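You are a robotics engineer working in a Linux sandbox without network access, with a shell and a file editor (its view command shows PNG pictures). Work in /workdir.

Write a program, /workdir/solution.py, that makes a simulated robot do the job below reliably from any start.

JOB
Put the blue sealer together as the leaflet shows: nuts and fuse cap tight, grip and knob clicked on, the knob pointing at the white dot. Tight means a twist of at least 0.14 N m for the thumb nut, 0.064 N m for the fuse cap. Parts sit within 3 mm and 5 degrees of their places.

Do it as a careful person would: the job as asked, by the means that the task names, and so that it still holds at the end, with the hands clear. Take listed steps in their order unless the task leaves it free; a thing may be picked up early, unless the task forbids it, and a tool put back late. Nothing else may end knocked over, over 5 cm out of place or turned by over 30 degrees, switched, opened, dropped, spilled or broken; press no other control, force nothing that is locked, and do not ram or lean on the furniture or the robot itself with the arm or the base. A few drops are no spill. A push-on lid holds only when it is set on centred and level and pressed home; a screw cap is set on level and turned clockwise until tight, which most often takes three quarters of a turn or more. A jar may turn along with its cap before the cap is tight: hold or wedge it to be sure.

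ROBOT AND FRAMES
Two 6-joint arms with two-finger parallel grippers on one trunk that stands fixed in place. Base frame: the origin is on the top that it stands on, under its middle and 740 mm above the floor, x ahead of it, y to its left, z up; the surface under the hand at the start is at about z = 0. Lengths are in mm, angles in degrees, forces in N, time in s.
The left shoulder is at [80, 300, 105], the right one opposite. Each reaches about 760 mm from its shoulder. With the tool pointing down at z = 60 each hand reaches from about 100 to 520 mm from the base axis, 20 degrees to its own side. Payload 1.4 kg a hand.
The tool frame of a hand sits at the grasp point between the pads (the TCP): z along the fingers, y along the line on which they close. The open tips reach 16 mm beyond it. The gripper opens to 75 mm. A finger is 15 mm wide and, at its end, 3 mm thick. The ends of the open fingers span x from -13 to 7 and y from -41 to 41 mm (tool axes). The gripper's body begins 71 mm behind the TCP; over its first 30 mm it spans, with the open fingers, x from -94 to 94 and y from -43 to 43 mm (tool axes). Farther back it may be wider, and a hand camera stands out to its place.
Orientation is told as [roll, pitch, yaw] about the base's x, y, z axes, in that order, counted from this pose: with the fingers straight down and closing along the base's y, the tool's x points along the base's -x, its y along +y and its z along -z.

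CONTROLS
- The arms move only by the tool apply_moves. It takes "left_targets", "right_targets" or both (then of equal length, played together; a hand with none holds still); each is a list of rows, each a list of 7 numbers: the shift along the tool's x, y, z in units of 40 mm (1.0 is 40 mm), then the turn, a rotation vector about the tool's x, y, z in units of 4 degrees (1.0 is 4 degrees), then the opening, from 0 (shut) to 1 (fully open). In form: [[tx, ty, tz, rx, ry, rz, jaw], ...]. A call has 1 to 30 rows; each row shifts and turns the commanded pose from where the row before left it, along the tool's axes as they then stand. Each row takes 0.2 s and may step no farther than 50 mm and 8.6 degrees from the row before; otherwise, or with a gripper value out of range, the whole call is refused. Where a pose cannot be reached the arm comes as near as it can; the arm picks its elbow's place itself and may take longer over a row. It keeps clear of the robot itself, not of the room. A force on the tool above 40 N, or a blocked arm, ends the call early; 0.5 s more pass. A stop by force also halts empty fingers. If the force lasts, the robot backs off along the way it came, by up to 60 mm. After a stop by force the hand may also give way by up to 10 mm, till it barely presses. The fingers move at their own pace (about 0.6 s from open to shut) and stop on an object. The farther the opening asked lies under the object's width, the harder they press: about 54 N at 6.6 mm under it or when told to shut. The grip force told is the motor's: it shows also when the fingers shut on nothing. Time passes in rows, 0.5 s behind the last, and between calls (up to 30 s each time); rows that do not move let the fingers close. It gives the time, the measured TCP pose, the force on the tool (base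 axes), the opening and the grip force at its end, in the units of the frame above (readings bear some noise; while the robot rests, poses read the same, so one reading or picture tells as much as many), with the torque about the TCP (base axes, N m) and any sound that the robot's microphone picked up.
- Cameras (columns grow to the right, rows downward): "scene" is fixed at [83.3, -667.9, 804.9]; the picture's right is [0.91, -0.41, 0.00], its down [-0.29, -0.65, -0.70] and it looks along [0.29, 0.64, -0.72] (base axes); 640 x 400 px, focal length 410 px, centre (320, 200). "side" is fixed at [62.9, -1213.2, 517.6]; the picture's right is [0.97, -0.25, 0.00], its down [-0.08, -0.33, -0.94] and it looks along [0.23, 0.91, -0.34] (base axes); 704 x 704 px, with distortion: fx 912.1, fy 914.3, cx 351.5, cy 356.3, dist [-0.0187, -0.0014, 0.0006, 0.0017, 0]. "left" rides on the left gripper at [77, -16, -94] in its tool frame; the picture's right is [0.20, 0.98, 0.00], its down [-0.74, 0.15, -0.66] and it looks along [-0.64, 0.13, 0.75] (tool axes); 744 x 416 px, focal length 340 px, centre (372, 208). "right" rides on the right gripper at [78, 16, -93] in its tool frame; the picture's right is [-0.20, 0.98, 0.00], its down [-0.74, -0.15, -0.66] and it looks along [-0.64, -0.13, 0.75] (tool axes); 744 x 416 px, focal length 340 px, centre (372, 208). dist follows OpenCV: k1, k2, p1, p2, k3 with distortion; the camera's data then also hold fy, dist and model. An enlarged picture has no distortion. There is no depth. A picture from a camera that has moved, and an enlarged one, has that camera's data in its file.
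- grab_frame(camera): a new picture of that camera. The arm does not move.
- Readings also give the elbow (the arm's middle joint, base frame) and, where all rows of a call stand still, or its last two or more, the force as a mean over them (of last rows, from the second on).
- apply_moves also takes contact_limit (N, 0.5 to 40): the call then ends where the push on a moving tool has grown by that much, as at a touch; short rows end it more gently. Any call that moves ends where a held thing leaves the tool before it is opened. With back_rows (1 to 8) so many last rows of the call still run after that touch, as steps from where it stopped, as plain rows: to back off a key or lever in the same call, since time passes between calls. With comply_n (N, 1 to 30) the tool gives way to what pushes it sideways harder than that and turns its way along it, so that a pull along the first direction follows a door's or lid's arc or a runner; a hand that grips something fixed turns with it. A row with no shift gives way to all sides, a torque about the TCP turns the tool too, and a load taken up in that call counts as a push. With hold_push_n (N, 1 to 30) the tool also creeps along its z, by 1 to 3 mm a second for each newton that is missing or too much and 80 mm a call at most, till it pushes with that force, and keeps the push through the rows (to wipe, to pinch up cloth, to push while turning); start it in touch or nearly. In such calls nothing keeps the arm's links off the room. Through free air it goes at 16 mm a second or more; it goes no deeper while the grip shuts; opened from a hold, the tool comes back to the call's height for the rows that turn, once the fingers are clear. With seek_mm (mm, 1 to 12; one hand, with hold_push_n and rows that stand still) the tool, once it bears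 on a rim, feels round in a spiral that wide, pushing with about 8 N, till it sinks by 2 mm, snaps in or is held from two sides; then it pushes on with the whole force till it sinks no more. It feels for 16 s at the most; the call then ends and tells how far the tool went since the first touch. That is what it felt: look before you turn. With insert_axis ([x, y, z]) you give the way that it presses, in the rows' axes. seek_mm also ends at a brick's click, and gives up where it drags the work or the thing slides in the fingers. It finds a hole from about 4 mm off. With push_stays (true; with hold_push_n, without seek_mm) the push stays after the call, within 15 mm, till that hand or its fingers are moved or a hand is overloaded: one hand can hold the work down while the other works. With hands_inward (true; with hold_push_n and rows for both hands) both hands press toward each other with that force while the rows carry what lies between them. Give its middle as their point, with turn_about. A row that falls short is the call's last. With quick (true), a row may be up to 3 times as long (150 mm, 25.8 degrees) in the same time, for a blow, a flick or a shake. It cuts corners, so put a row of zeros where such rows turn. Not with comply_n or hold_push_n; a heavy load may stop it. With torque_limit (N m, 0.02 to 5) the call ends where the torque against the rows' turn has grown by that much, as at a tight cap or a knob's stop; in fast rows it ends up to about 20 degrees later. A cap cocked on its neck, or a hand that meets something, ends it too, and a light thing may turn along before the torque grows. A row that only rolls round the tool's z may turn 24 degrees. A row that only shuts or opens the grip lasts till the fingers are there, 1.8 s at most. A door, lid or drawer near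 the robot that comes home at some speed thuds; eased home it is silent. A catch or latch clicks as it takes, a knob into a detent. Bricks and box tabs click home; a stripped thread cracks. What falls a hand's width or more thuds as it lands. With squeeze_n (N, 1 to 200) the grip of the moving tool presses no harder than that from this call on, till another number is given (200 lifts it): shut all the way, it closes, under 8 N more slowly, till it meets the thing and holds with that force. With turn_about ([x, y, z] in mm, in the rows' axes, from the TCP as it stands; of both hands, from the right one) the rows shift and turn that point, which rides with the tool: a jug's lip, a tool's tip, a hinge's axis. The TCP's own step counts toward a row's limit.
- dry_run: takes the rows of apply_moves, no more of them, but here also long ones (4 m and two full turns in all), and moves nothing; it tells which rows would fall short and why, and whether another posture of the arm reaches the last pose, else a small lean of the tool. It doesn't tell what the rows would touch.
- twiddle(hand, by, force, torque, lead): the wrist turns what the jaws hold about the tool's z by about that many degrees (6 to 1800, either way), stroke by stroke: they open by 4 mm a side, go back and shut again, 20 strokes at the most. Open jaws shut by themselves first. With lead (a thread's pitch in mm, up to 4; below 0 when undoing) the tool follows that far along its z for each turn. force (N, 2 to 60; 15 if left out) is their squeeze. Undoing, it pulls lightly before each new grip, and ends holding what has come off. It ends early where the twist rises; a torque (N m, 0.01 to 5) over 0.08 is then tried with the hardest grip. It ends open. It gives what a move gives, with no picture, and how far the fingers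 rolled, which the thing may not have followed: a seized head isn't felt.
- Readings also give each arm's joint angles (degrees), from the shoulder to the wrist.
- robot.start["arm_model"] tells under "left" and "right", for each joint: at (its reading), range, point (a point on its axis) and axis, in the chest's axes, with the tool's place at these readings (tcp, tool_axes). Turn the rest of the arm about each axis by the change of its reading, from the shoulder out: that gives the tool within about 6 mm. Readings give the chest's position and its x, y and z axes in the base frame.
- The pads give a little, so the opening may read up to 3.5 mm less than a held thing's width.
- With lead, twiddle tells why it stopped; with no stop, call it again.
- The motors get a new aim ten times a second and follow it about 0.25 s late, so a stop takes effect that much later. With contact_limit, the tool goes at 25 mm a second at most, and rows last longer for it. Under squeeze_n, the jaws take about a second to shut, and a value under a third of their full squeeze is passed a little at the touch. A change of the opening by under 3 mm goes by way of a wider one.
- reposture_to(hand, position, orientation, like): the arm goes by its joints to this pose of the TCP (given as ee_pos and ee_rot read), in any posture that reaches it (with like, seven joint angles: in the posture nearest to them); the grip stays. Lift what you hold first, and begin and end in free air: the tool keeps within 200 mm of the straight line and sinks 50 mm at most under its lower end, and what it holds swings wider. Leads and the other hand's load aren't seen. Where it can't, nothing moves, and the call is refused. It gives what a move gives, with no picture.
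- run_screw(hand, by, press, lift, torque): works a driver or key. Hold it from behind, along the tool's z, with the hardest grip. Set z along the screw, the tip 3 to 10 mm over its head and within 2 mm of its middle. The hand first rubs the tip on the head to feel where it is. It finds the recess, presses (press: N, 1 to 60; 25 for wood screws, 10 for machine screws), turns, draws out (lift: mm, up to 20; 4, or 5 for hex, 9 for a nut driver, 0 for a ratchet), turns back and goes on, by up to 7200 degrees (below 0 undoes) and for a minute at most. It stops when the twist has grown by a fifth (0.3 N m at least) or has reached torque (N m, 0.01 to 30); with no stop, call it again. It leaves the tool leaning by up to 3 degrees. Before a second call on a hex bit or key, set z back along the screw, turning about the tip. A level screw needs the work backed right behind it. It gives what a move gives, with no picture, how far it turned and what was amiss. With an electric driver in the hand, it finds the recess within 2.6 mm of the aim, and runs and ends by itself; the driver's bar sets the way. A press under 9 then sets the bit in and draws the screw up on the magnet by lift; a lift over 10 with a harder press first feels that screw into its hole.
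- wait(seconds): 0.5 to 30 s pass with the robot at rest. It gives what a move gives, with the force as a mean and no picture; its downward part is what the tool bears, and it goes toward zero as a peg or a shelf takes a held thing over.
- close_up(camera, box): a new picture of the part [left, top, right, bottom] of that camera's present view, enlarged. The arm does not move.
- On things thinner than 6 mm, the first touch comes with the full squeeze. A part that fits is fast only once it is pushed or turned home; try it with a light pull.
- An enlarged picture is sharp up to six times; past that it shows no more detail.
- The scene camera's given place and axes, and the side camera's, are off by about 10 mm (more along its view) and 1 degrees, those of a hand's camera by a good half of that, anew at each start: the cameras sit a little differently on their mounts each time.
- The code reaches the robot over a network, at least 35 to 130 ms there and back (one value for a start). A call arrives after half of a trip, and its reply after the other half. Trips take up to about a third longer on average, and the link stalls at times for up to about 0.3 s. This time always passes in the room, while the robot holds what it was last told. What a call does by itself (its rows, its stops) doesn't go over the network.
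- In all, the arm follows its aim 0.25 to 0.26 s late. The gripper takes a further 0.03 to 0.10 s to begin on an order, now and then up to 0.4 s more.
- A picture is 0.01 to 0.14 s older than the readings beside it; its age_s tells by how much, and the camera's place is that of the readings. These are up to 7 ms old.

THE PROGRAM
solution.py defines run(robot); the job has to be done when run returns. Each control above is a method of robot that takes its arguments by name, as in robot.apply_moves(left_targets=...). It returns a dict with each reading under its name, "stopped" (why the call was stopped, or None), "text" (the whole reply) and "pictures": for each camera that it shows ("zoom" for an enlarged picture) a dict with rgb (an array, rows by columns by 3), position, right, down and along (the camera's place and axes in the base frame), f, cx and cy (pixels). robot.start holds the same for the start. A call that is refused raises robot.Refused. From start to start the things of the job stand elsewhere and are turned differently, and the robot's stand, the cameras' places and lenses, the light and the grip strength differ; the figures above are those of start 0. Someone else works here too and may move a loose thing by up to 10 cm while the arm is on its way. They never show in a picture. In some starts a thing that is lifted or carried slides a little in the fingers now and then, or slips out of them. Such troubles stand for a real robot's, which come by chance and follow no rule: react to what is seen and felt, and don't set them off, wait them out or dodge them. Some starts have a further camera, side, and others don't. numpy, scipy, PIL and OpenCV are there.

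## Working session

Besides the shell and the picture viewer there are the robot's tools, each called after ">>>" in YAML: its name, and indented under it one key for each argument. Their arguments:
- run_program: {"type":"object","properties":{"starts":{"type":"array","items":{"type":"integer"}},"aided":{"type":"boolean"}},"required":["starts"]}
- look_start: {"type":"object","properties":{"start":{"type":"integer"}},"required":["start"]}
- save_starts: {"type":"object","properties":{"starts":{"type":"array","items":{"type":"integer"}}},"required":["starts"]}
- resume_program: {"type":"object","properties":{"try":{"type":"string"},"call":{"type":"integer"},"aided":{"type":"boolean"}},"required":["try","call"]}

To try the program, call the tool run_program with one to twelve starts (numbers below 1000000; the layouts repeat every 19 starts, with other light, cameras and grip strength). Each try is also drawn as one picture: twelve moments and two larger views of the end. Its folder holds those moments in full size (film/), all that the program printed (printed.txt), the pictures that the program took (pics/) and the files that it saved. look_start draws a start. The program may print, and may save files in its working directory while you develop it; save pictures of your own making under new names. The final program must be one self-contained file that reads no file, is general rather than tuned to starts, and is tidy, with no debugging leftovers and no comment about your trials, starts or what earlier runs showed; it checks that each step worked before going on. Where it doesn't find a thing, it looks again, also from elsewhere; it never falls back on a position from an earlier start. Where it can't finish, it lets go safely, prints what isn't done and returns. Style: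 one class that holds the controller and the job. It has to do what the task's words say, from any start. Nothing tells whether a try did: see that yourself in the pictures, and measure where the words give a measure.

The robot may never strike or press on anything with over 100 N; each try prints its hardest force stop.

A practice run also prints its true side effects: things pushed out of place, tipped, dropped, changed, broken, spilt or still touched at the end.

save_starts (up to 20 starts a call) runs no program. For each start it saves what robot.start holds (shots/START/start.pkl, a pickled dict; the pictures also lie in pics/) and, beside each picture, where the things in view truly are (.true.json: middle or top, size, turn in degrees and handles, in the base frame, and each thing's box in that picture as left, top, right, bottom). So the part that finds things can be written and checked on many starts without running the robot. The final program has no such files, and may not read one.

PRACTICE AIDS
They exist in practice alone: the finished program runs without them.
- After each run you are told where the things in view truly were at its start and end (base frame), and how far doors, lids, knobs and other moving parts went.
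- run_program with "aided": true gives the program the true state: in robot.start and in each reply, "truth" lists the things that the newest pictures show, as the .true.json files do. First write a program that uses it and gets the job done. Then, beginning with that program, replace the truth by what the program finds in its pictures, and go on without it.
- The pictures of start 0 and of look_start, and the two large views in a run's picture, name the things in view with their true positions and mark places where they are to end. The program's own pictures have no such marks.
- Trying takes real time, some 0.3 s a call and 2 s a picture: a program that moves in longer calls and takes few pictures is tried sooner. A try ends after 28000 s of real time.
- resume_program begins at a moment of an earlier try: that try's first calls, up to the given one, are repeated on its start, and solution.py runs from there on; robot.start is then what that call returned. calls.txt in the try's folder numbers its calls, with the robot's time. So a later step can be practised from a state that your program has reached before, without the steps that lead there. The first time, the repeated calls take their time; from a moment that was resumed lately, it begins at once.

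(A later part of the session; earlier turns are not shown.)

```bash
cd /workdir; cat src/d_job.py
```

```text
# ---------------------------------------------------------------- the job

FULL_OPENING = 75.0
ROW_MM, ROW_DEGREES = 42.0, 7.5
SAFE_HEIGHT = 65.0  # above whatever may lie unseen on the table
PARKED = np.array([0, -45, 15, -10, 0, 0.0])
FRICTION = np.array([0.25, 0.52, 0.46, 0.37, 0.35, 0.34])  # how far each joint trails its command
RUN_UP = np.array([0.75, 0.9, 0.9, -0.9, -0.8, 0.8])  # the way from just above a posture into it


class Setback(Exception):
    """A step did not work out and has to be tried anew."""


@dataclass(eq=False)
class Part:
    """A part that is not yet in its place: where it lies, or how it is held, or where it was lost."""
    kind: SimpleNamespace
    pose: np.ndarray = None
    in_hand: np.ndarray = None
    grasp: int = None
    lost_at: np.ndarray = None
    fallen: bool = False
    clicked: bool = False

    def middle(self):
        return self.lost_at if self.pose is None else apply(self.pose, self.kind.middle)[0]

    def lose(self):
        self.lost_at, self.pose, self.in_hand, self.fallen = self.middle(), None, None, True

    def caught_at(self, opening):
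        width = self.kind.widths[self.grasp]
        return opening > max(width - 4.5, 1)


class SealerAssembly:
    """Drives both arms through the assembly."""

    def __init__(self, robot):
        self.robot, self.reply = robot, robot.start
        self.random = np.random.default_rng(1)
        self.aim = {hand: read_tool(self.reply, hand) for hand in SIDES}
        self.jaw = dict.fromkeys(SIDES, FULL_OPENING)
        self.roots, self.offsets = dict(ROOTS), {hand: np.zeros(6) for hand in SIDES}
        self.sag, self.arrivals = {hand: np.zeros(6) for hand in SIDES}, dict.fromkeys(SIDES, 0)
        self.mount = {hand: self.told_mount(hand) for hand in SIDES}
        self.load = dict.fromkeys(SIDES)
        self.base, self.sealer, self.fixtures = None, list(BASE), []
        self.parts = [Part(kind) for kind, _ in STEPS]
        self.first_mount, self.survey_views, self.setbacks = None, [], 0
        self.mistakes, self.refused = [], {hand: [] for hand in SIDES}
        self.limits = np.array([(-200, -390, 90), (570, 390, 800)], float)

    def note(self, *words):
        pass

    # -------- state

    def told_mount(self, hand):
        picture = self.robot.start["pictures"][hand]
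        camera = shift(*picture["position"])
        camera[:3, :3] = Rotation.from_matrix(np.transpose([picture[k] for k in ("right", "down", "along")])).as_matrix()
        return inverse(self.aim[hand]) @ camera

    def joints(self, hand):
        return read_joints(self.reply, hand) + self.offsets[hand]

    def tool(self, hand):
        return tool_at(self.roots[hand], self.joints(hand))

    def opening(self, hand):
        return self.reply[hand + "_grip_width"]

    def call(self, control, **arguments):
        try:
            reply = getattr(self.robot, control)(**arguments)
        except self.robot.Refused as refusal:
            raise Setback(f"{control} was refused: {refusal}") from refusal
        if "left_ee_pos" in reply:
            self.reply = reply
        return reply

    def check_loads(self):
        """Takes note of a load that has clicked home or slipped out of the fingers."""
        for hand, part in self.load.items():
            if part is not None and not part.caught_at(self.opening(hand)):
                part.pose, self.load[hand] = self.tool(hand) @ part.in_hand, None
                part.lose()
                raise Setback(f"the {part.kind.name} slipped out of the {hand} hand")
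            if part is not None and part.kind.clicks:
                part.clicked |= "snap" in str(self.reply.get("heard"))

    # -------- what is in the way

    def things(self, without=()):
        """The bodies and pose of everything that stands in the room."""
        loose = [(part.kind.bodies, part.pose) for part in self.parts if part.pose is not None and part not in without]
        bench = [] if self.base is None else [(self.sealer, self.base), (NEXT_PLACE, shift(470, self.base[1, 3] - 440) @ LEANING)]
        return [(STAND, SAME)] + self.fixtures + loose + bench

    def gaps(self, middles, radii, without=(), floor=True):
        """How far balls stay from the things, the walls and the table; beyond 30 mm, only roughly."""
        gaps = np.minimum(middles - self.limits[0], self.limits[1] - middles)[..., :2 + floor].min(-1) - radii
        radii = np.broadcast_to(radii, gaps.shape)
        for bodies, pose in self.things(without):
            corners = corners_of(bodies)
            near = length(middles - apply(pose, corners.mean(0))) - radii < length(corners - corners.mean(0)).max() + 30
            points, gap, radius = apply(inverse(pose), middles[near]), gaps[near], radii[near]
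            for body in bodies:
                beyond = abs(points - body.middle) - body.half
                gap = np.minimum(gap, length(beyond.clip(0)) + beyond.max(1).clip(None, 0) - radius)
            gaps[near] = gap
        return gaps

    def clearance(self, hand, joints, opening, load=(), without=(), other=None):
        """How far the arm, in each of the given postures, stays from everything."""
        joints, rival = np.atleast_2d(joints), OTHER[hand]
        middles, radii = arm_balls(hand, self.roots[hand], joints, opening, load)
        upper_arm, wrist = len(LINK_BALLS[1]), sum(map(len, LINK_BALLS.values()))
        gaps = self.gaps(middles[:, upper_arm:], radii[upper_arm:], without).min(1)
        for i in range(upper_arm + 4):
            gaps = np.minimum(gaps, (length(middles[:, wrist:] - middles[:, i:i + 1]) - radii[wrist:] - radii[i]).min(1) - 8 * (i < upper_arm))
        others = arm_balls(rival, self.roots[rival], self.joints(rival) if other is None else other, self.opening(rival),
                           () if self.load[rival] in without else self.load_balls(rival))
        return np.minimum(gaps, apart(middles, radii, *others))

    def height(self, hand, joints, load=()):
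        """How far above the table a hand and its load stay."""
        middles, radii = arm_balls(hand, self.roots[hand], joints, self.jaw[hand], load)
        return (middles[..., Z] - radii).min(-1)

    def leeway(self, hand, joints):
        """How many degrees a posture keeps from the ends of the joints' travel."""
        read = joints - self.offsets[hand]
        return np.minimum(np.minimum(read - LOWEST, HIGHEST - read).min(-1), joints[..., 2] - LOWEST[2])

    def load_balls(self, hand):
        part = self.load[hand]
        return () if part is None else np.c_[apply(part.in_hand, part.kind.balls[:, :3]), part.kind.balls[:, 3]]

    # -------- moving

    def play(self, hand, poses, **options):
        """Commands the tool through poses (as the robot reads them), in rows as long as may be."""
        path, stretch = [self.aim[hand]], 3 if options.get("quick") else 1
        for pose in poses:
            step = step_between(path[-1], pose)
            count = int(max(length(step[:3]) / (ROW_MM + 6), length(step[3:]) / (ROW_DEGREES + 0.8)) / stretch) + 1
            path += list(path[-1] @ nudge(np.outer(np.arange(1, count + 1) / count, step)))
        for first in range(0, len(path) - 1, 30):
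            some = np.array(path[first:first + 31])
            rows = np.c_[step_between(some[:-1], some[1:]) / [40, 40, 40, 4, 4, 4], np.full(len(some) - 1, self.jaw[hand] / FULL_OPENING)]
            reply = self.call("apply_moves", **{hand + "_targets": rows.tolist()}, **options)
            short = any("out of reach" in key for key in reply)
            self.aim[hand] = read_tool(reply, hand) if reply["stopped"] or short else some[-1]
            self.check_loads()
            if short and length(step_between(self.aim[hand], path[-1])) > 15:
                self.refused[hand] += [self.joints(hand), joints_for(ROOTS[hand], path[-1]) + self.offsets[hand]]
                return "out of reach"
            if reply["stopped"] and "left the tool" in reply["stopped"] and self.load[hand] is None:
                return self.play(hand, path[-1:], **options)
            if reply["stopped"]:
                return reply["stopped"]
        return None

    def route(self, hand, goal):
        """Postures that lead to the goal, on a low arch or by way of another, as clear of things as its ends allow."""
        start, load, root = self.joints(hand), self.load_balls(hand), self.roots[hand]
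        opening = max(self.opening(hand), self.jaw[hand])
        ends = self.clearance(hand, np.array([start, goal]), opening, load)
        margin = np.minimum(ends[0] - 2 + np.arange(33), ends[1] - 2 + np.arange(33)[::-1])
        leeway = np.linspace(*self.leeway(hand, np.array([start, goal])), 33).clip(None, 3) - 0.5
        arch = shift(z=np.outer([0, 15, 30, 50, 75, 110], np.interp(np.arange(33), [0, 6, 26, 32], [0, 1, 1, 0])))
        arches = joints_for(root, arch @ tool_at(root, np.linspace(start, goal, 33)))
        wildness = np.linspace(0, 1, 300)[:, None] ** 0.75
        vias = (start + goal) / 2 + wildness * (self.random.normal(size=(300, 6)) * [30, 45, 45, 40, 30, 30] - [0, 25, 5, -10, 0, 0])
        vias = vias.clip(LOWEST + 8, HIGHEST - 8)
        floor = np.linspace(*self.height(hand, np.array([start, goal]), load), 33).clip(None, SAFE_HEIGHT) - 3

        def paths(needed):
            yield from arches[(abs(np.diff(arches, axis=1)).max((1, 2)) < 20) & (self.random.random(6) > self.setbacks / 10)]
            for via in vias[self.clearance(hand, vias, opening, load) >= needed[16]]:
                yield np.vstack([np.linspace(start, via, 17)[:-1], np.linspace(via, goal, 17)])

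        for needed in (np.minimum(margin, 15), np.minimum(margin, 6)):
            for path in paths(needed):
                if (self.leeway(hand, path) >= leeway).all() and (self.height(hand, path, load) >= floor).all() and all(
                        (self.clearance(hand, path[some], opening, load) >= needed[some]).all() for some in (np.s_[4::4], np.s_[1:])):
                    return path
        raise Setback("there is no free way")

    def go(self, hand, goal):
        """Moves through free air to a posture."""
        path = self.route(hand, goal)
        fine = np.vstack([np.linspace(a, b, 6)[1:] for a, b in zip(path, path[1:])])
        poses = tool_at(ROOTS[hand], fine - self.offsets[hand])
        steps = step_between(poses[:-1], poses[1:])
        effort = np.cumsum(np.maximum(length(steps[:, :3]) / ROW_MM, length(steps[:, 3:]) / ROW_DEGREES))
        marks = np.searchsorted(effort, np.linspace(0, effort[-1], int(effort[-1]) + 2)[1:-1])
        stopped = self.play(hand, [*poses[marks + 1], poses[-1]])
        self.sag[hand], self.arrivals[hand] = np.zeros(6), 0
        if stopped:
            raise Setback(f"the {hand} arm was stopped: {stopped}")

    def posture(self, hand, tool):
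        """The posture for a pose of the tool, which is leaned outward if it has to be to get there."""
        x, y, _ = place_of(inverse(self.roots[hand]) @ tool)
        radial = shift(*place_of(tool)) @ turn(Z, np.degrees(np.arctan2(y, x)))
        joints = joints_for(self.roots[hand], radial @ turn(Y, -np.arange(0, 40, 0.5)) @ inverse(radial) @ tool)
        within = self.leeway(hand, joints) > 1.5
        if not within.any():
            raise Setback("a pose is out of reach")
        return joints[within.argmax()]

    def lead(self, hand, postures, **options):
        """Leads the arm through postures, each joint aimed ahead by as much as sag and friction hold it back.
        Tells why it was stopped, if it was."""
        aims, trailing, heading = [], self.joints(hand), np.zeros(6)
        for posture in postures:
            moved = abs(posture - trailing) > 0.08
            heading, trailing = np.where(moved, np.sign(posture - trailing), heading), np.where(moved, posture, trailing)
            aims.append(posture + self.sag[hand] + FRICTION * heading - self.offsets[hand])
        return self.play(hand, tool_at(ROOTS[hand], np.clip(aims, LOWEST, HIGHEST)), **options)

    def steer(self, hand, postures, **options):
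        stopped = self.lead(hand, postures, **options)
        if stopped:
            raise Setback(f"the {hand} arm was stopped: {stopped}")

    def glide(self, hand, *tools, pace=4.0):
        """Moves the tool on straight lines through poses, by `pace` mm or degrees a row."""
        path = [self.tool(hand)]
        for tool in tools:
            step = step_between(path[-1], tool)
            count = int(max(length(step[:3]), length(step[3:])) / pace) + 1
            path += list(path[-1] @ nudge(np.outer(np.arange(1, count + 1) / count, step)))
        self.steer(hand, [self.posture(hand, tool) for tool in path[1:]])

    def arrive(self, hand, tool, within, points=((0, 0, 0),)):
        """Brings the tool to a pose near by, so that some points of it come within a distance of their places.
        The joints stick and have backlash, so they always come up to their angles from the same side."""
        goal = self.posture(hand, tool)
        places = apply(tool_at(self.roots[hand], goal), points)
        for attempt in range(6):
            self.steer(hand, goal - np.outer([1, 1, 2 / 3, 1 / 3, 0], RUN_UP))
            self.arrivals[hand] += 1
            self.sag[hand] += (goal - self.joints(hand)) / min(self.arrivals[hand], 3)
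            miss = length((apply(self.tool(hand), points) - places) * [1, 1, 0.5]).max()
            self.note("arrive", attempt, miss, self.sag[hand].copy())
            if miss < within * (1 + attempt / 8):
                break

    def grip(self, hand, opening, **options):
        self.jaw[hand] = min(opening, FULL_OPENING)
        self.play(hand, [self.aim[hand]], **options)

    # -------- looking

    def blockers(self, hand, tool, opening):
        """What may block the sight of a hand's camera: its own fingers first, then the arms."""
        other = links(self.roots[OTHER[hand]], self.joints(OTHER[hand]))
        own = links(self.roots[hand], joints_for(self.roots[hand], tool))
        return ([(hand_bodies(opening), tool, 1.0), (LINK_BODIES[1], own[1], 0), (hand_bodies(self.opening(OTHER[hand])), other[6], 2.0)]
                + [(bodies, other[link], 0) for link, bodies in LINK_BODIES.items()])

    def look(self, hand, at=None):
        """A new picture from a hand's camera, enlarged round the given points."""
        camera = self.tool(hand) @ self.mount[hand]
        if at is None:
            picture = self.call("grab_frame", camera=hand)["pictures"][hand]
        else:
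            whole = make_view(self.robot.start["pictures"][hand], camera)
            pixels = project(whole, at).clip(0, whole.size)
            half = whole.size / 2 * np.clip((np.ptp(pixels, axis=0) / whole.size).max(), 0.25, 1)
            middle = ((pixels.min(0) + pixels.max(0)) / 2).clip(half, whole.size - half)
            picture = self.call("close_up", camera=hand, box=[round(x) for x in (*middle - half, *middle + half)])["pictures"]["zoom"]
        view = make_view(picture, camera, self.blockers(hand, self.tool(hand), self.opening(hand)))
        view.hand, view.read = hand, read_joints(self.reply, hand)
        return view

    def park(self, hand):
        if abs(self.joints(hand) - PARKED).max() > 8:
            self.go(hand, PARKED)

    def nearest(self, place):
        return min(SIDES, key=lambda hand: abs(length(place - place_of(self.roots[hand])) - 280))

    def vantage(self, hand, points, distance, worth=None, unlike=(), eye=None):
        """A posture from which a hand's camera sees the points well, from above or across the line of sight of
        another `eye`, and how well it sees each. Postures far from those in `unlike` are preferred."""
        across = eye is not None
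        count = 5000 if across else 2500
        worth = np.ones(len(points)) if worth is None else worth
        lens = make_view(self.robot.start["pictures"][hand], self.mount[hand], [(hand_bodies(self.jaw[hand]), SAME, 4.0)])
        pixels = grid(np.arange(4, lens.size[0], 8), np.arange(4, lens.size[1], 8))
        rays = np.c_[(pixels - lens.centre) / lens.focal, np.ones(len(pixels))]
        free = np.pad(in_sight(lens, apply(lens.camera, 400 * rays)).reshape(lens.size // 8), 1)
        aims = points[self.random.choice(len(points), count, p=worth / worth.sum())]
        azimuth = np.degrees(np.arctan2(aims[:, 1] - 300 * SIDES[hand], aims[:, 0] - 60))
        pitch, lean, roll, right, down, far = self.random.uniform(
            (-60, -45 - 20 * across, -112, -0.5, -0.5, distance[0]), (15, 45 + 20 * across, 112, 0.5, -0.1, distance[1]), (count, 6)).T
        tools = turn(Z, azimuth) @ turn(Y, pitch) @ turn(X, lean) @ turn(Z, roll) @ DOWN
        sights = unit(np.c_[right, down, np.ones(count)]) * far[:, None]
        tools = shift(*(aims - apply(tools @ lens.camera, sights[:, None])[:, 0]).T) @ tools
        joints = joints_for(self.roots[hand], tools)
        reached = (self.leeway(hand, joints) > 7) & (tools[:, Z, 3] > SAFE_HEIGHT + 25)
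        joints, cameras = joints[reached], tools[reached] @ lens.camera
        local = apply(inverse(cameras), points)
        u, v = np.moveaxis(((local[..., :2] / local[..., 2:].clip(1) * lens.focal + lens.centre) // 8 + 1).clip(0, np.array(free.shape) - 1).astype(int), -1, 0)
        steep = (cameras[:, None, 2, 3] - points[:, 2]) / length(local)
        angle = (steep - 0.4) / 0.4
        if across:
            angle = length(np.cross(unit(place_of(cameras)[:, None] - points), unit(eye - points))) ** 2 * np.interp(steep, [0.15, 0.35, 0.6, 0.9], [0, 1, 1, 0.5])
        quality = free[u, v] * angle.clip(0, 1) * (np.mean(distance) / length(local)).clip(0, 1) ** (2 - across)
        liking = 1 - abs(joints - self.joints(hand)).max(1) / 900
        if len(unlike):
            liking = np.min([length((joints - other) * [1, 1, 1, 1, 1, 0.5]).clip(0, 70) for other in unlike], 0)
        ranked = np.argsort(-(quality @ worth) * liking)[:700]
        ranked = ranked[self.clearance(hand, joints[ranked], self.jaw[hand], self.load_balls(hand)) > 20][:40 if across else 10]
        if not len(ranked):
            raise Setback("there is no place to look from")
        arms = self.blockers(hand, self.tool(hand), self.jaw[hand])[2:] + [(*thing, 0) for thing in self.things(self.parts)]
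        for i in ranked:
            lens.camera = cameras[i]
            lens.blockers = arms + [(LINK_BODIES[1], links(self.roots[hand], joints[i])[1], 0)]
            quality[i] *= in_sight(lens, points + UP)
        best = max(ranked, key=lambda i: quality[i] @ worth * liking[i])
        return joints[best], quality[best]

    # -------- calibration

    def calibrate_mount(self, hand):
        """Finds where a hand's camera sits from the way it sees the fingers."""
        fingers = hand_bodies(self.opening(hand))
        tips = [(x, y, z) for x, z in ((0, 28), (0, -25)) for y in (-52, 52)]
        views = [self.look(hand), self.look(hand, apply(self.tool(hand), tips))]
        for view in views:
            view.camera, view.blockers = self.mount[hand], []
        shifts = grid(*[np.arange(-18, 18.1, 1.5)] * 3, [0], [0], [0])
        tool, score = fit(views, fingers, SAME, (6, 6, 6, 0.35, 0.35, 0.35), 10, search(views[:1], fingers, SAME, shifts, 2.5)[0])
        if score < 0.4:
            raise Setback("the fingers were not made out")
        self.mount[hand] = inverse(tool) @ self.mount[hand]

    def locate_base(self, view):
        """The base's pose in a picture, wherever it stands, or None."""
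        slack = (40, 40, 40, 6, 6, 6)

        def merit(pose):
            return likeness(view, self.sealer, pose) * (abs(pose[2, 3] - BASE_HEIGHT) < 45 and pose[2, 2] > 0.98)

        if self.base is not None:
            pose = fit([view], self.sealer, self.base, slack, 8)[0]
            if merit(pose) > 0.5:
                return pose
        blueness = LOGS[cv2.blur(view.rgb, (7, 7))] @ TINTS["blue"]
        blue = cv2.morphologyEx(np.uint8(blueness - np.median(blueness) > 0.5), cv2.MORPH_CLOSE, np.ones((11, 11)))
        thickness = cv2.distanceTransform(blue, cv2.DIST_L2, 3)
        middle = on_level(view, np.array(np.unravel_index(thickness.argmax(), thickness.shape)[::-1]), 35)
        pixel = view.focal / length(middle - place_of(view.camera))
        guesses = shift(*middle[:2], BASE_HEIGHT) @ turn(Z, np.arange(0, 360, 7.5)) @ shift(-15, 30)
        coarse = [search([view], BASE[:2], guess, steps_round(guess, view, spaced(64, 8), spaced(30, 30), along=spaced(104, 8)), 5 * pixel, 60)
                  for guess in guesses]
        found = []
        for guess, _ in sorted(coarse, key=lambda result: -result[1])[:6]:
            for bodies, size in ((BASE[:2], 4), (self.sealer, 3), (self.sealer, 1.5)):
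                steps = steps_round(guess, view, spaced(2 * size, size), spaced(6 * size, 3 * size), spaced(size, size), spaced(size, size / 2))
                guess = search([view], bodies, guess, steps, 0.8 * size * pixel)[0]
            found.append(fit([view], self.sealer, guess, slack, 10)[0])
        pose = max(found, key=merit)
        self.note("base", merit(pose))
        return pose if merit(pose) > 0.45 else None

    def calibrate_arms(self, poses, sightings, views):
        """Finds the errors of the arms, and the poses of things on the table, that explain the sightings best.
        A sighting is a view, the number of a thing, some points of it and the pose in which the camera saw it."""
        spread = np.r_[1, 1, 1, 3, 2, 3, 0.5, 0.3, 0.5, 0.35, 0.35, 0.35, 15, 6, 4, 0.7, 0.7, 0.01]
        hands, reads, things, marks, seen = map(np.array, zip(*[
            (view.hand, view.read, thing, mark, apply(pose, mark)[0]) for view, thing, points, pose in sightings for mark in points]))
        first = {hand: read_joints(self.robot.start, hand) for hand in SIDES}

        def adopt(values):
            for hand, (offsets, mount, root) in zip(SIDES, (values[:36].reshape(2, 18) * spread).reshape(2, 3, 6)):
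                self.offsets[hand], self.mount[hand] = offsets, nudge(mount) @ self.first_mount[hand]
                self.roots[hand] = ROOTS[hand] @ nudge(root)
            x, y, yaw = values[36:].reshape(-1, 3).T * 50
            return shift(*(place_of(poses) + np.c_[x, y, 0 * x]).T) @ turn(Z, yaw) @ shift(*-place_of(poses).T) @ poses

        def misfit(values):
            points, misfits = apply(adopt(values)[things], marks[:, None]), [values]
            for hand in SIDES:
                mine = hands == hand
                tools = tool_at(self.roots[hand], np.vstack([first[hand], reads[mine]]) + self.offsets[hand])
                expected = apply(inverse(tools[1:] @ self.mount[hand]), points[mine])[:, 0]
                misfits += [(place_of(tools[0]) - self.robot.start[hand + "_ee_pos"]) / 4,
                            ((unit(expected) - unit(seen[mine])) * length(seen[mine])[:, None]).ravel()]
            return np.concatenate(misfits)

        solution = least_squares(misfit, np.zeros(36 + 3 * len(poses)), loss="soft_l1", f_scale=2, max_nfev=25)
        poses = adopt(solution.x)
        self.note("misfit", len(sightings), np.sqrt(np.mean(solution.fun[len(solution.x):] ** 2)), np.median(abs(solution.fun[len(solution.x):])))
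        for view in views:
            tool = tool_at(self.roots[view.hand], view.read + self.offsets[view.hand])
            view.camera, view.blockers[0] = tool @ self.mount[view.hand], (hand_bodies(FULL_OPENING), tool, 1.5)
        return poses

    def calibrate(self):
        """Finds the base and looks at it from several postures of each arm."""
        for hand in SIDES:
            self.play(hand, [shift(z=25) @ self.aim[hand]])
            self.park(hand)
            self.calibrate_mount(hand)
        self.first_mount, sightings, views = dict(self.mount), [], self.survey_views
        table = grid(np.arange(250, 500, 40), np.arange(-300, 420, 40), [BASE_HEIGHT])
        unseen = np.ones(len(table))
        for hand in SIDES:
            tried = []
            while sum(view.hand == hand for view, *_ in sightings) < 4:
                if len(tried) > 12:
                    raise Setback("the base was not found")
                if self.base is None:
                    joints, quality = self.vantage(hand, table, (300, 450), unseen)
                    unseen *= 1 - 0.7 * quality
                else:
                    top = apply(self.base, grid([-125, -60, 20, 90, 160], [-85, -40, 0, 40], [0]))
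                    joints, _ = self.vantage(hand, top, (180, 400), unlike=tried)
                tried.append(joints)
                self.go(hand, joints)
                views.append(self.look(hand))
                pose = self.locate_base(views[-1])
                if pose is not None:
                    sightings.append((views[-1], 0, marks_of(BASE), inverse(views[-1].camera) @ pose))
                    self.base, = self.calibrate_arms(levelled(pose, BASE_HEIGHT)[None], sightings, views)
            self.park(hand)

    def recalibrate(self, views):
        """Calibrates the arms anew, with all things that have been found as landmarks."""
        parts = [part for part in self.parts if part.pose is not None and part.kind.name not in (PIN.name, FUSE.name)]
        things = [(BASE, self.base), *self.fixtures, *((part.kind.bodies, part.pose) for part in parts)]
        sightings = []
        for number, ((bodies, pose), part) in enumerate(zip(things, [None] * (len(things) - len(parts)) + parts)):
            slack = (10, 10, 10, 2, 2, 2) if part is None else (5, 5, 1, 0.3, 0.3, 2)
            for view in best_views(self.screened(views, [part], bodies), bodies, pose, 16 if part is None else 5):
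                guess = search([view], bodies, pose, steps_round(pose, view, spaced(9, 1.5)), 1.3)[0]
                guess = fit([view], bodies, guess, slack, 5)[0]
                if likeness(view, bodies, guess) > 0.5:
                    sightings.append((view, number, marks_of(bodies), inverse(view.camera) @ guess))
        self.base, *poses = self.calibrate_arms(np.array([pose for _, pose in things]), sightings, views)
        self.fixtures = [(bodies, poses.pop(0)) for bodies, _ in self.fixtures]
        for part in parts:
            part.pose = poses.pop(0)
```

```bash
cd /workdir; cat src/e_find.py src/f_plan.py
```

```text
    # -------- finding things

    def screened(self, views, without=(), model=None):
        """The views, with all known things but some counted as blocking the sight."""
        things = [(bodies[:2], pose, 2.0) for bodies, pose in self.things(without) if bodies is not BOARD and bodies[0] is not (model or [None])[0]]
        return [SimpleNamespace(**{**vars(view), "blockers": view.blockers + things}) for view in views]

    def find_leaflet(self, views):
        found = []
        for y in (-100, 0, 100):
            foot = shift(self.base[0, 3] + 110, self.base[1, 3] + y)
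            x, y, yaw = grid(spaced(96, 12), spaced(60, 12), spaced(9, 3)).T
            steps = step_between(foot @ LEANING, shift(x, y) @ foot @ turn(Z, yaw) @ LEANING)
            found.append(search(views, LEAFLET[:1], foot @ LEANING, steps, 6))
        pose, score = fit(views, LEAFLET[:1], max(found, key=lambda result: result[1])[0], (9, 9, 3, 0.2, 0.2, 3), 14)
        return pose if score > 0.45 else None

    def find_wall(self, views):
        """How far to the left the table ends at the wall, or None."""
        first = self.base[1, 3] + 200
        flats = flattened(views, ((60, 660), (first, first + 400)), 0, 2)
        lines = -sum(edge_field(logs, TINTS["any"], 1) * share for logs, share in flats).real.mean(1)
        return first + 2 * np.argmax(lines > 0.9 * lines.max()) if lines.max() > 0.25 else None

    def spot(self, views, bodies, rest, period, area):
        """The poses and scores of what looks like a model that rests on the table, the best first."""
        radius = length(corners_of(bodies)[:, :2]).max()
        guesses = [guess for guess, _ in scan(views, bodies, rest, area, period, 6 if radius > 90 else 30)]
        if period == 360 and radius > 90:
            guesses += [guess @ turn(Z, 180) for guess in guesses]
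        yaws = spaced(300 / radius * (radius > 30), 150 / radius)
        x, y, yaw = grid(spaced(7.5, 1.5), spaced(7.5, 1.5), yaws).T
        steps = step_between(rest, shift(x, y) @ turn(Z, yaw) @ rest)

        def mean(sightings):
            scores = sorted(score for score, _, _ in sightings)[-2:]
            return np.mean(scores) * (0.8 + 0.1 * len(scores)) if scores else 0

        def sighting(view, guess):
            guess = pointed(view, guess) if bodies is KNOB.bodies else guess
            pose = fit([view], bodies, guess, (3, 3, 1, 0.3, 0.3, 4), 3, axes=SAME)[0]
            return likeness(view, bodies, pose), pose, view

        found = [[(*search([view], bodies, guess, steps, 1.1)[::-1], view) for view in best_views(views, bodies, guess, 3)] for guess in guesses]
        found = [[sighting(view, guess) for _, guess, view in sightings] for sightings in sorted(found, key=mean)[-12:] if sightings]
        return [(max(sightings, key=lambda seen: seen[0])[1], mean(sightings)) for sightings in sorted(found, key=mean)[::-1]]

    @property
    def board(self):
        return next((pose for bodies, pose in self.fixtures if bodies is BOARD), None)

    def work_area(self):
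        return np.array([(15, self.limits[1, 0] - 20), (self.base[1, 3] - 480, self.limits[1, 1])])

    def doubts(self, kind, pose):
        """How often a close look has shown no such part at this place."""
        return sum(other is kind and length(apply(pose, kind.middle)[0] - place) < 15 for other, place in self.mistakes)

    def find_parts(self, views, kinds, area, least):
        """Looks through pictures for the parts whose places are not known."""
        for kind in kinds:
            missing = [part for part in self.parts if part.kind is kind and part.pose is None and part.in_hand is None]
            if not missing:
                continue
            seen, fallen = self.screened(views), any(part.fallen for part in missing)
            levels = [(0, area)]
            if self.board is not None and (fallen or kind in (PIN, ELEMENT)):
                levels.append((14 if kind is ELEMENT else 8, np.transpose(extent(BOARD, self.board))[:2]))
            found = [result for rest in kind.rests[:None if fallen else 1] for level, where in levels
                     for result in self.spot(seen, kind.bodies, shift(z=level) @ rest, kind.period if abs(rest[Z, Z]) > 0.9 else 360, where)]
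            found = [(pose, score - 0.15 * self.doubts(kind, pose)) for pose, score in found]
            for pose, score in sorted(found, key=lambda result: -result[1]):
                free = self.gaps(apply(pose, kind.balls[[0, -1] if kind is ELEMENT else slice(None), :3]), 0, floor=False).min() > 2
                self.note(kind.name, place_of(pose), score, free)
                if missing and free and score > least:
                    missing.pop().pose = pose

    def look_round(self, hand, cells, unseen):
        """Takes a picture of those cells of the table that have been seen least."""
        self.park(OTHER[hand])
        self.go(hand, self.vantage(hand, cells, (260, 400), unseen + 1e-6)[0])
        return self.look(hand)

    def coverage(self, views, cells):
        """For each cell of the table, how much is left to be seen of it (1: all)."""
        unseen = 1.0 * (self.gaps(cells + 25 * UP, 0, self.parts, floor=False) > 0)
        for view in self.screened(views, self.parts):
            sight = place_of(view.camera) - cells
            seen = np.min([in_sight(view, cells + corner) for corner in grid([-15, 15], [-15, 15], [12])], 0)
            unseen *= 1 - 0.8 * seen * ((unit(sight)[:, 2] - 0.4) / 0.4).clip(0, 1) * (400 / length(sight)).clip(0, 1) ** 2
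        return unseen

    def sweep(self, views, area, count):
        """Adds pictures of a part of the table, about `count` with each hand."""
        cells = grid(*(np.arange(low + 20, high - 10, 25) for low, high in area), [0])
        for hand in sorted(SIDES, key=lambda hand: abs(self.joints(hand) - PARKED).max() < 8):
            mine = cells[:, 1] * SIDES[hand] > -60
            for _ in range(round(2 * count * mine.mean())):
                views.append(self.look_round(hand, cells[mine], self.coverage(views, cells[mine]) ** 2))

    def survey(self):
        """Finds the leaflet, the wall, the board and the parts."""
        views, leaflet, wall = self.survey_views, None, None
        self.limits[:, 1] = -600, max(self.limits[1, 1], self.base[1, 3] + 300)
        for _ in range(4):
            leaflet, wall = self.find_leaflet(self.screened(views)), self.find_wall(self.screened(views))
            if leaflet is not None and wall is not None:
                break
            self.sweep(views, self.work_area() + [(0, 0), (300, 150)], 1)
        else:
            raise Setback("the leaflet or the wall was not found")
        self.fixtures.append((LEAFLET, leaflet))
        self.limits[1, :2] = leaflet[0, 3] + 200, wall
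        self.sweep(views, self.work_area(), 4)
        for least in (0.6, 0.5, 0.4):
            boards = [] if self.board is not None else self.spot(self.screened(views), BOARD, SAME, 360, self.work_area())
            if boards and boards[0][1] > 0.45:
                self.fixtures.append((BOARD, boards[0][0]))
            self.find_parts(views, (LEVER, BAR, ELEMENT, GRIP, NUT, COVER, STRIP, KNOB, CAP, PIN), self.work_area(), least)
            self.recalibrate(views)
            if self.board is not None:
                next(part for part in self.parts if part.kind is FUSE).pose = self.board @ shift(-60, -30, 8)
            if all(part.pose is not None for part in self.parts):
                break
            self.sweep(views, self.work_area(), 2)
        self.limits[0, Z] = 0

    def refind(self, view, part, reach):
        """The pose of a part that lies within `reach` of where it was, and how well the picture shows it."""
        kind, pose = part.kind, part.pose
        view, = self.screened([view], [part])
        pixel = view.focal / length(place_of(view.camera) - place_of(pose))
        for size in (reach / 6, reach / 18):
            x, y, yaw = grid(spaced(6.1 * size, size), spaced(6.1 * size, size), spaced(4.1 * size * kind.long, size)).T
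            middle = shift(*place_of(pose))
            steps = step_between(pose, shift(x, y) @ middle @ turn(Z, yaw) @ inverse(middle) @ pose)
            pose = search([view], kind.bodies, pose, steps, max(1, 0.6 * size * pixel))[0]
        pose = pointed(view, pose) if kind is KNOB else pose
        pose = fit([view], kind.bodies, pose, (3, 3, 1.5, 0.4, 0.4, 4), max(4, 1.2 * pixel), axes=SAME)[0]
        return pose, likeness(view, kind.bodies, pose)

    def examine(self, part, hand):
        """Has a close look at a part from above, to make sure of it and of how it lies."""
        kind = part.kind
        points = apply(part.pose, grid(*np.linspace(kind.low - 6, kind.high + 6, 3).T))
        self.park(OTHER[hand])
        self.jaw[hand] = FULL_OPENING
        self.go(hand, self.vantage(hand, points, (190, 270))[0])
        view = self.look(hand, points + 12 * unit(points - points.mean(0)))
        view.part = self.parts.index(part)
        found = [self.refind(view, part, 12)]
        if kind is LEVER:
            part.pose = part.pose @ turn(Z, 180)
            found.append(self.refind(view, part, 12))
        part.pose, score = max(found, key=lambda result: result[1])
        view.pose = part.pose
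        self.note("examined", kind.name, [result[1] for result in found], view.n)
        if score < 0.35 - 0.05 * self.doubts(kind, part.pose) and (kind is not FUSE or self.setbacks > 1):
            self.mistakes.append((kind, part.middle()))
            part.lose()
        return part.pose is not None

    def locate(self, kind):
        """The loose parts of a kind. One that is missing is looked for where it was lost and, if need be, everywhere."""
        parts, views = [part for part in self.parts if part.kind is kind], []
        for reach, least in ((130, 0.55), (250, 0.5), (900, 0.5), (900, 0.4), (900, 0.35)):
            places = [part.lost_at for part in parts if part.pose is None and part.lost_at is not None]
            if any(part.pose is not None for part in parts) and (reach > 250 or not places):
                break
            area = self.work_area()
            if places:
                area = (places[0][:2, None] + [-reach, reach]).clip(area[:, :1], area[:, 1:])
            self.jaw = dict.fromkeys(SIDES, FULL_OPENING)
            self.sweep(views, area, 1 + reach // 250)
            self.find_parts(views, [kind], area, least)
        if all(part.pose is None for part in parts):
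            raise Setback(f"the {kind.name} was not found")
        return [part for part in parts if part.pose is not None]

    # -------- planning

    def toil(self, hand, tools, lift):
        """How hard it is for a hand to be at each of some poses and to lift from there."""
        steep = -tools[..., 2, 2] > 0.57
        toil, tools = np.full(steep.shape, np.inf), tools[steep]
        joints = joints_for(self.roots[hand], tools)
        leeway = np.min([self.leeway(hand, joints), self.leeway(hand, joints_for(self.roots[hand], shift(*lift) @ tools))]
                        + [abs(joints - posture).max(1) - 8 for posture in self.refused[hand]], 0)
        tilt = np.degrees(np.arccos(-tools[:, 2, 2].clip(-1, 1)))
        toil[steep] = np.where(leeway > 4, (tilt / 25) ** 2 + (1 - leeway / 20).clip(0) ** 2 + (joints[:, 5] / 150) ** 2, np.inf)
        return toil

    def rate(self, hand, tools, extra, openings, lifts, part):
        """The costs of some poses of the tool, if the hand keeps clear of all but a part after each of the lifts.
        Only the most promising are worked out. After setbacks chance has a say, so that other ways are tried."""
        toil = self.toil(hand, tools, lifts[-1]) + extra + self.random.random(tools.shape[:-2]) * min(self.setbacks / 2, 2)
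        costs, ranked = np.full(toil.shape, np.inf), np.argsort(toil, axis=None)[:np.isfinite(toil).sum()]
        for first in range(0, len(ranked), 400):
            some = np.unravel_index(ranked[first:first + 400], toil.shape)
            clear = np.min([self.clearance(hand, joints_for(self.roots[hand], shift(*lift) @ tools[some]),
                                           np.broadcast_to(openings, toil.shape)[some], (), [part], PARKED) for lift in lifts], 0)
            costs[some] = toil[some] + np.where(clear > 0.3, 2 / clear.clip(1), np.inf)
            if np.isfinite(costs).sum() > 100:
                break
        return costs

    def options(self, hand, part, pose, lifts, room, allowed=True):
        """For each grasp, the cost at the best of a part's like poses, with `room` beside the part, and that pose."""
        kind = part.kind
        poses = pose @ kind.turns
        costs = self.rate(hand, poses[:, None] @ kind.grasps, np.where(allowed, kind.awkward / 2, np.inf), kind.widths + 2 * room, lifts, part)
        return costs.min(0), poses[costs.argmin(0)]

    def taking(self, hand, part, pose):
        return self.options(hand, part, pose, np.outer([0, 20], UP), 4)

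    def fitting(self, hand, part, goal):
        kind = part.kind
        return self.options(hand, part, self.base @ goal, np.outer([kind.drop, kind.entry + 8], self.base[:3, :3] @ kind.way), 2, ~kind.rough)

    def resting_places(self, part, rest):
        """Poses on the table where a part may be set down, well clear of all else."""
        kind, middle = part.kind, 0.6 * self.base[1, 3]
        x, y, yaw = self.random.uniform((130, middle - 300, 0), (480, middle + 300, 360), (700, 3)).T
        poses = shift(x, y) @ turn(Z, yaw) @ rest
        gaps = self.gaps(apply(poses, kind.balls[:, :3]), kind.balls[:, 3], [part], floor=False).min(1)
        return poses[(gaps > 22) & (y > self.base[1, 3] - 330)][:200]

    def meeting(self, hand, part, grasp, other):
        """A low posture in which a hand holds a part by one grasp so that the other hand can take it by another."""
        kind, poses = part.kind, shift(*self.random.uniform((170, -220, 70), (450, 220, 240), (12000, 3)).T)
        poses[:, :3, :3] = Rotation.from_quat(self.random.normal(size=(len(poses), 4))).as_matrix()
        postures = {who: np.array([joints_for(self.roots[who], poses @ tool @ shift(z=-back)) for back in (0, 55)])
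                    for who, tool in ((hand, grasp), (OTHER[hand], other))}
        leeway = np.min([self.leeway(who, joints).min(0) for who, joints in postures.items()], 0)
        over_base = self.gaps(place_of(poses) * [1, 1, 0], 0, self.parts, floor=False) < 60
        load = np.c_[apply(inverse(grasp), kind.balls[:, :3]), kind.balls[:, 3]]
        for i in np.argsort(np.where(leeway > 10, poses[:, Z, 3] - 3 * leeway.clip(0, 25) + 50 * over_base, np.inf))[:min(60, (leeway > 10).sum())]:
            arms = [arm_balls(who, self.roots[who], joints[:1, i], kind.width + 10) for who, joints in postures.items()]
            if apart(*arms[0], arms[1][0][0], arms[1][1])[0] > -1 and all(
                    self.clearance(who, joints[:, i], FULL_OPENING, load if who == hand else (), [part], PARKED).min() > 18
                    for who, joints in postures.items()):
                return postures[hand][0, i]
        return None

    def handover(self, hand, part, costs, onward):
        """The best way for a hand to take a part and pass it to the other, given what each grasp costs either."""
        kind, pairs = part.kind, []
        turned, second = grid(range(len(kind.turns)), np.flatnonzero(np.isfinite(onward))).astype(int).T
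        others = kind.turns[turned] @ kind.grasps[second]
        middles, radii = hand_balls(OTHER[hand], kind.widths[second] + 12)
        for first in np.argsort(costs)[:min(16, np.isfinite(costs).sum())]:
            mine, sizes = hand_balls(hand, kind.widths[first] + 8)
            room = apart(apply(others, middles), radii, apply(kind.squared[first], mine), sizes)
            total = costs[first] + onward[second] + np.where(room > 0.5, 8 / room.clip(1), np.inf)
            pairs += [(total[i], first, i) for i in np.argsort(total)[:3] if np.isfinite(total[i])]
        for cost, first, i in sorted(pairs)[:12]:
            posture = self.meeting(hand, part, kind.squared[first], others[i])
            if posture is not None:
                return SimpleNamespace(cost=cost, grasp=first, posture=posture, turned=kind.turns[turned[i]], second=second[i])
        return None

    def plan(self, parts, goal):
        """Which of some like parts to take next, with which hand and grasp, and where to put it: at its goal or,
        where a new grasp does better, on the table or into the other hand. None if there is no way."""
        kind, plans = parts[0].kind, []
        fits = {hand: self.fitting(hand, parts[0], goal) for hand in SIDES}
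        takes = {(part, hand): self.taking(hand, part, part.pose) for part in parts for hand in SIDES}
        toppled = [part for part in parts if part.pose[Z, Z] < 0.7 and kind is not PIN]
        unsure = toppled if kind is KNOB else []

        def consider(puts, extra, final):
            for (part, hand), (costs, poses) in takes.items():
                total = costs + puts[hand][0] + (np.inf if final and part in unsure else extra)
                best = total.argmin()
                plans.append(SimpleNamespace(cost=total[best], part=part, hand=hand, grasp=best, start=poses[best],
                                             end=puts[hand][1][best], final=final, passing=None))

        def roughly(hand, costs):
            best = np.argsort(costs)[:40]
            tools = (places[:, None] @ kind.turns[::2 - kind.long])[:, :, None] @ kind.grasps[best]
            return (self.toil(hand, tools, 20 * UP) + costs[best]).min((1, 2))

        consider(fits, 0, True)
        if min(plan.cost for plan in plans) > 4 and kind is not FUSE:
            places = self.resting_places(parts[0], kind.rests[0])
            there = np.min([roughly(hand, costs) for (_, hand), (costs, _) in takes.items()], 0)
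            onward = np.min([roughly(hand, fits[hand][0]) for hand in SIDES], 0)
            for place in places[np.argsort(there + onward.clip(0, 20))[:5]]:
                puts = {hand: self.taking(hand, parts[0], place) for hand in SIDES}
                consider(puts, 1.5 + min(20, *((puts[hand][0] + fits[hand][0]).min() for hand in SIDES)), False)
        for (part, hand), (costs, poses) in takes.items():
            if min(plan.cost for plan in plans) > costs.min() + 9 and (part in toppled or kind is FUSE):
                onward, ends = fits[OTHER[hand]]
                spare = np.where(kind.rough | (kind is FUSE), np.inf, 6 + kind.awkward + 3 * (1 + kind.grasps[:, Z, Z]))
                passing = self.handover(hand, part, costs, spare if part in unsure else np.minimum(onward, spare))
                if passing is not None:
                    plans.append(SimpleNamespace(
                        cost=passing.cost + 6, part=part, hand=hand, grasp=passing.grasp, start=poses[passing.grasp], passing=passing,
                        end=ends[passing.second], final=np.isfinite(onward[passing.second]) and part not in unsure))
        return min((plan for plan in plans if np.isfinite(plan.cost)), key=lambda plan: plan.cost, default=None)
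```

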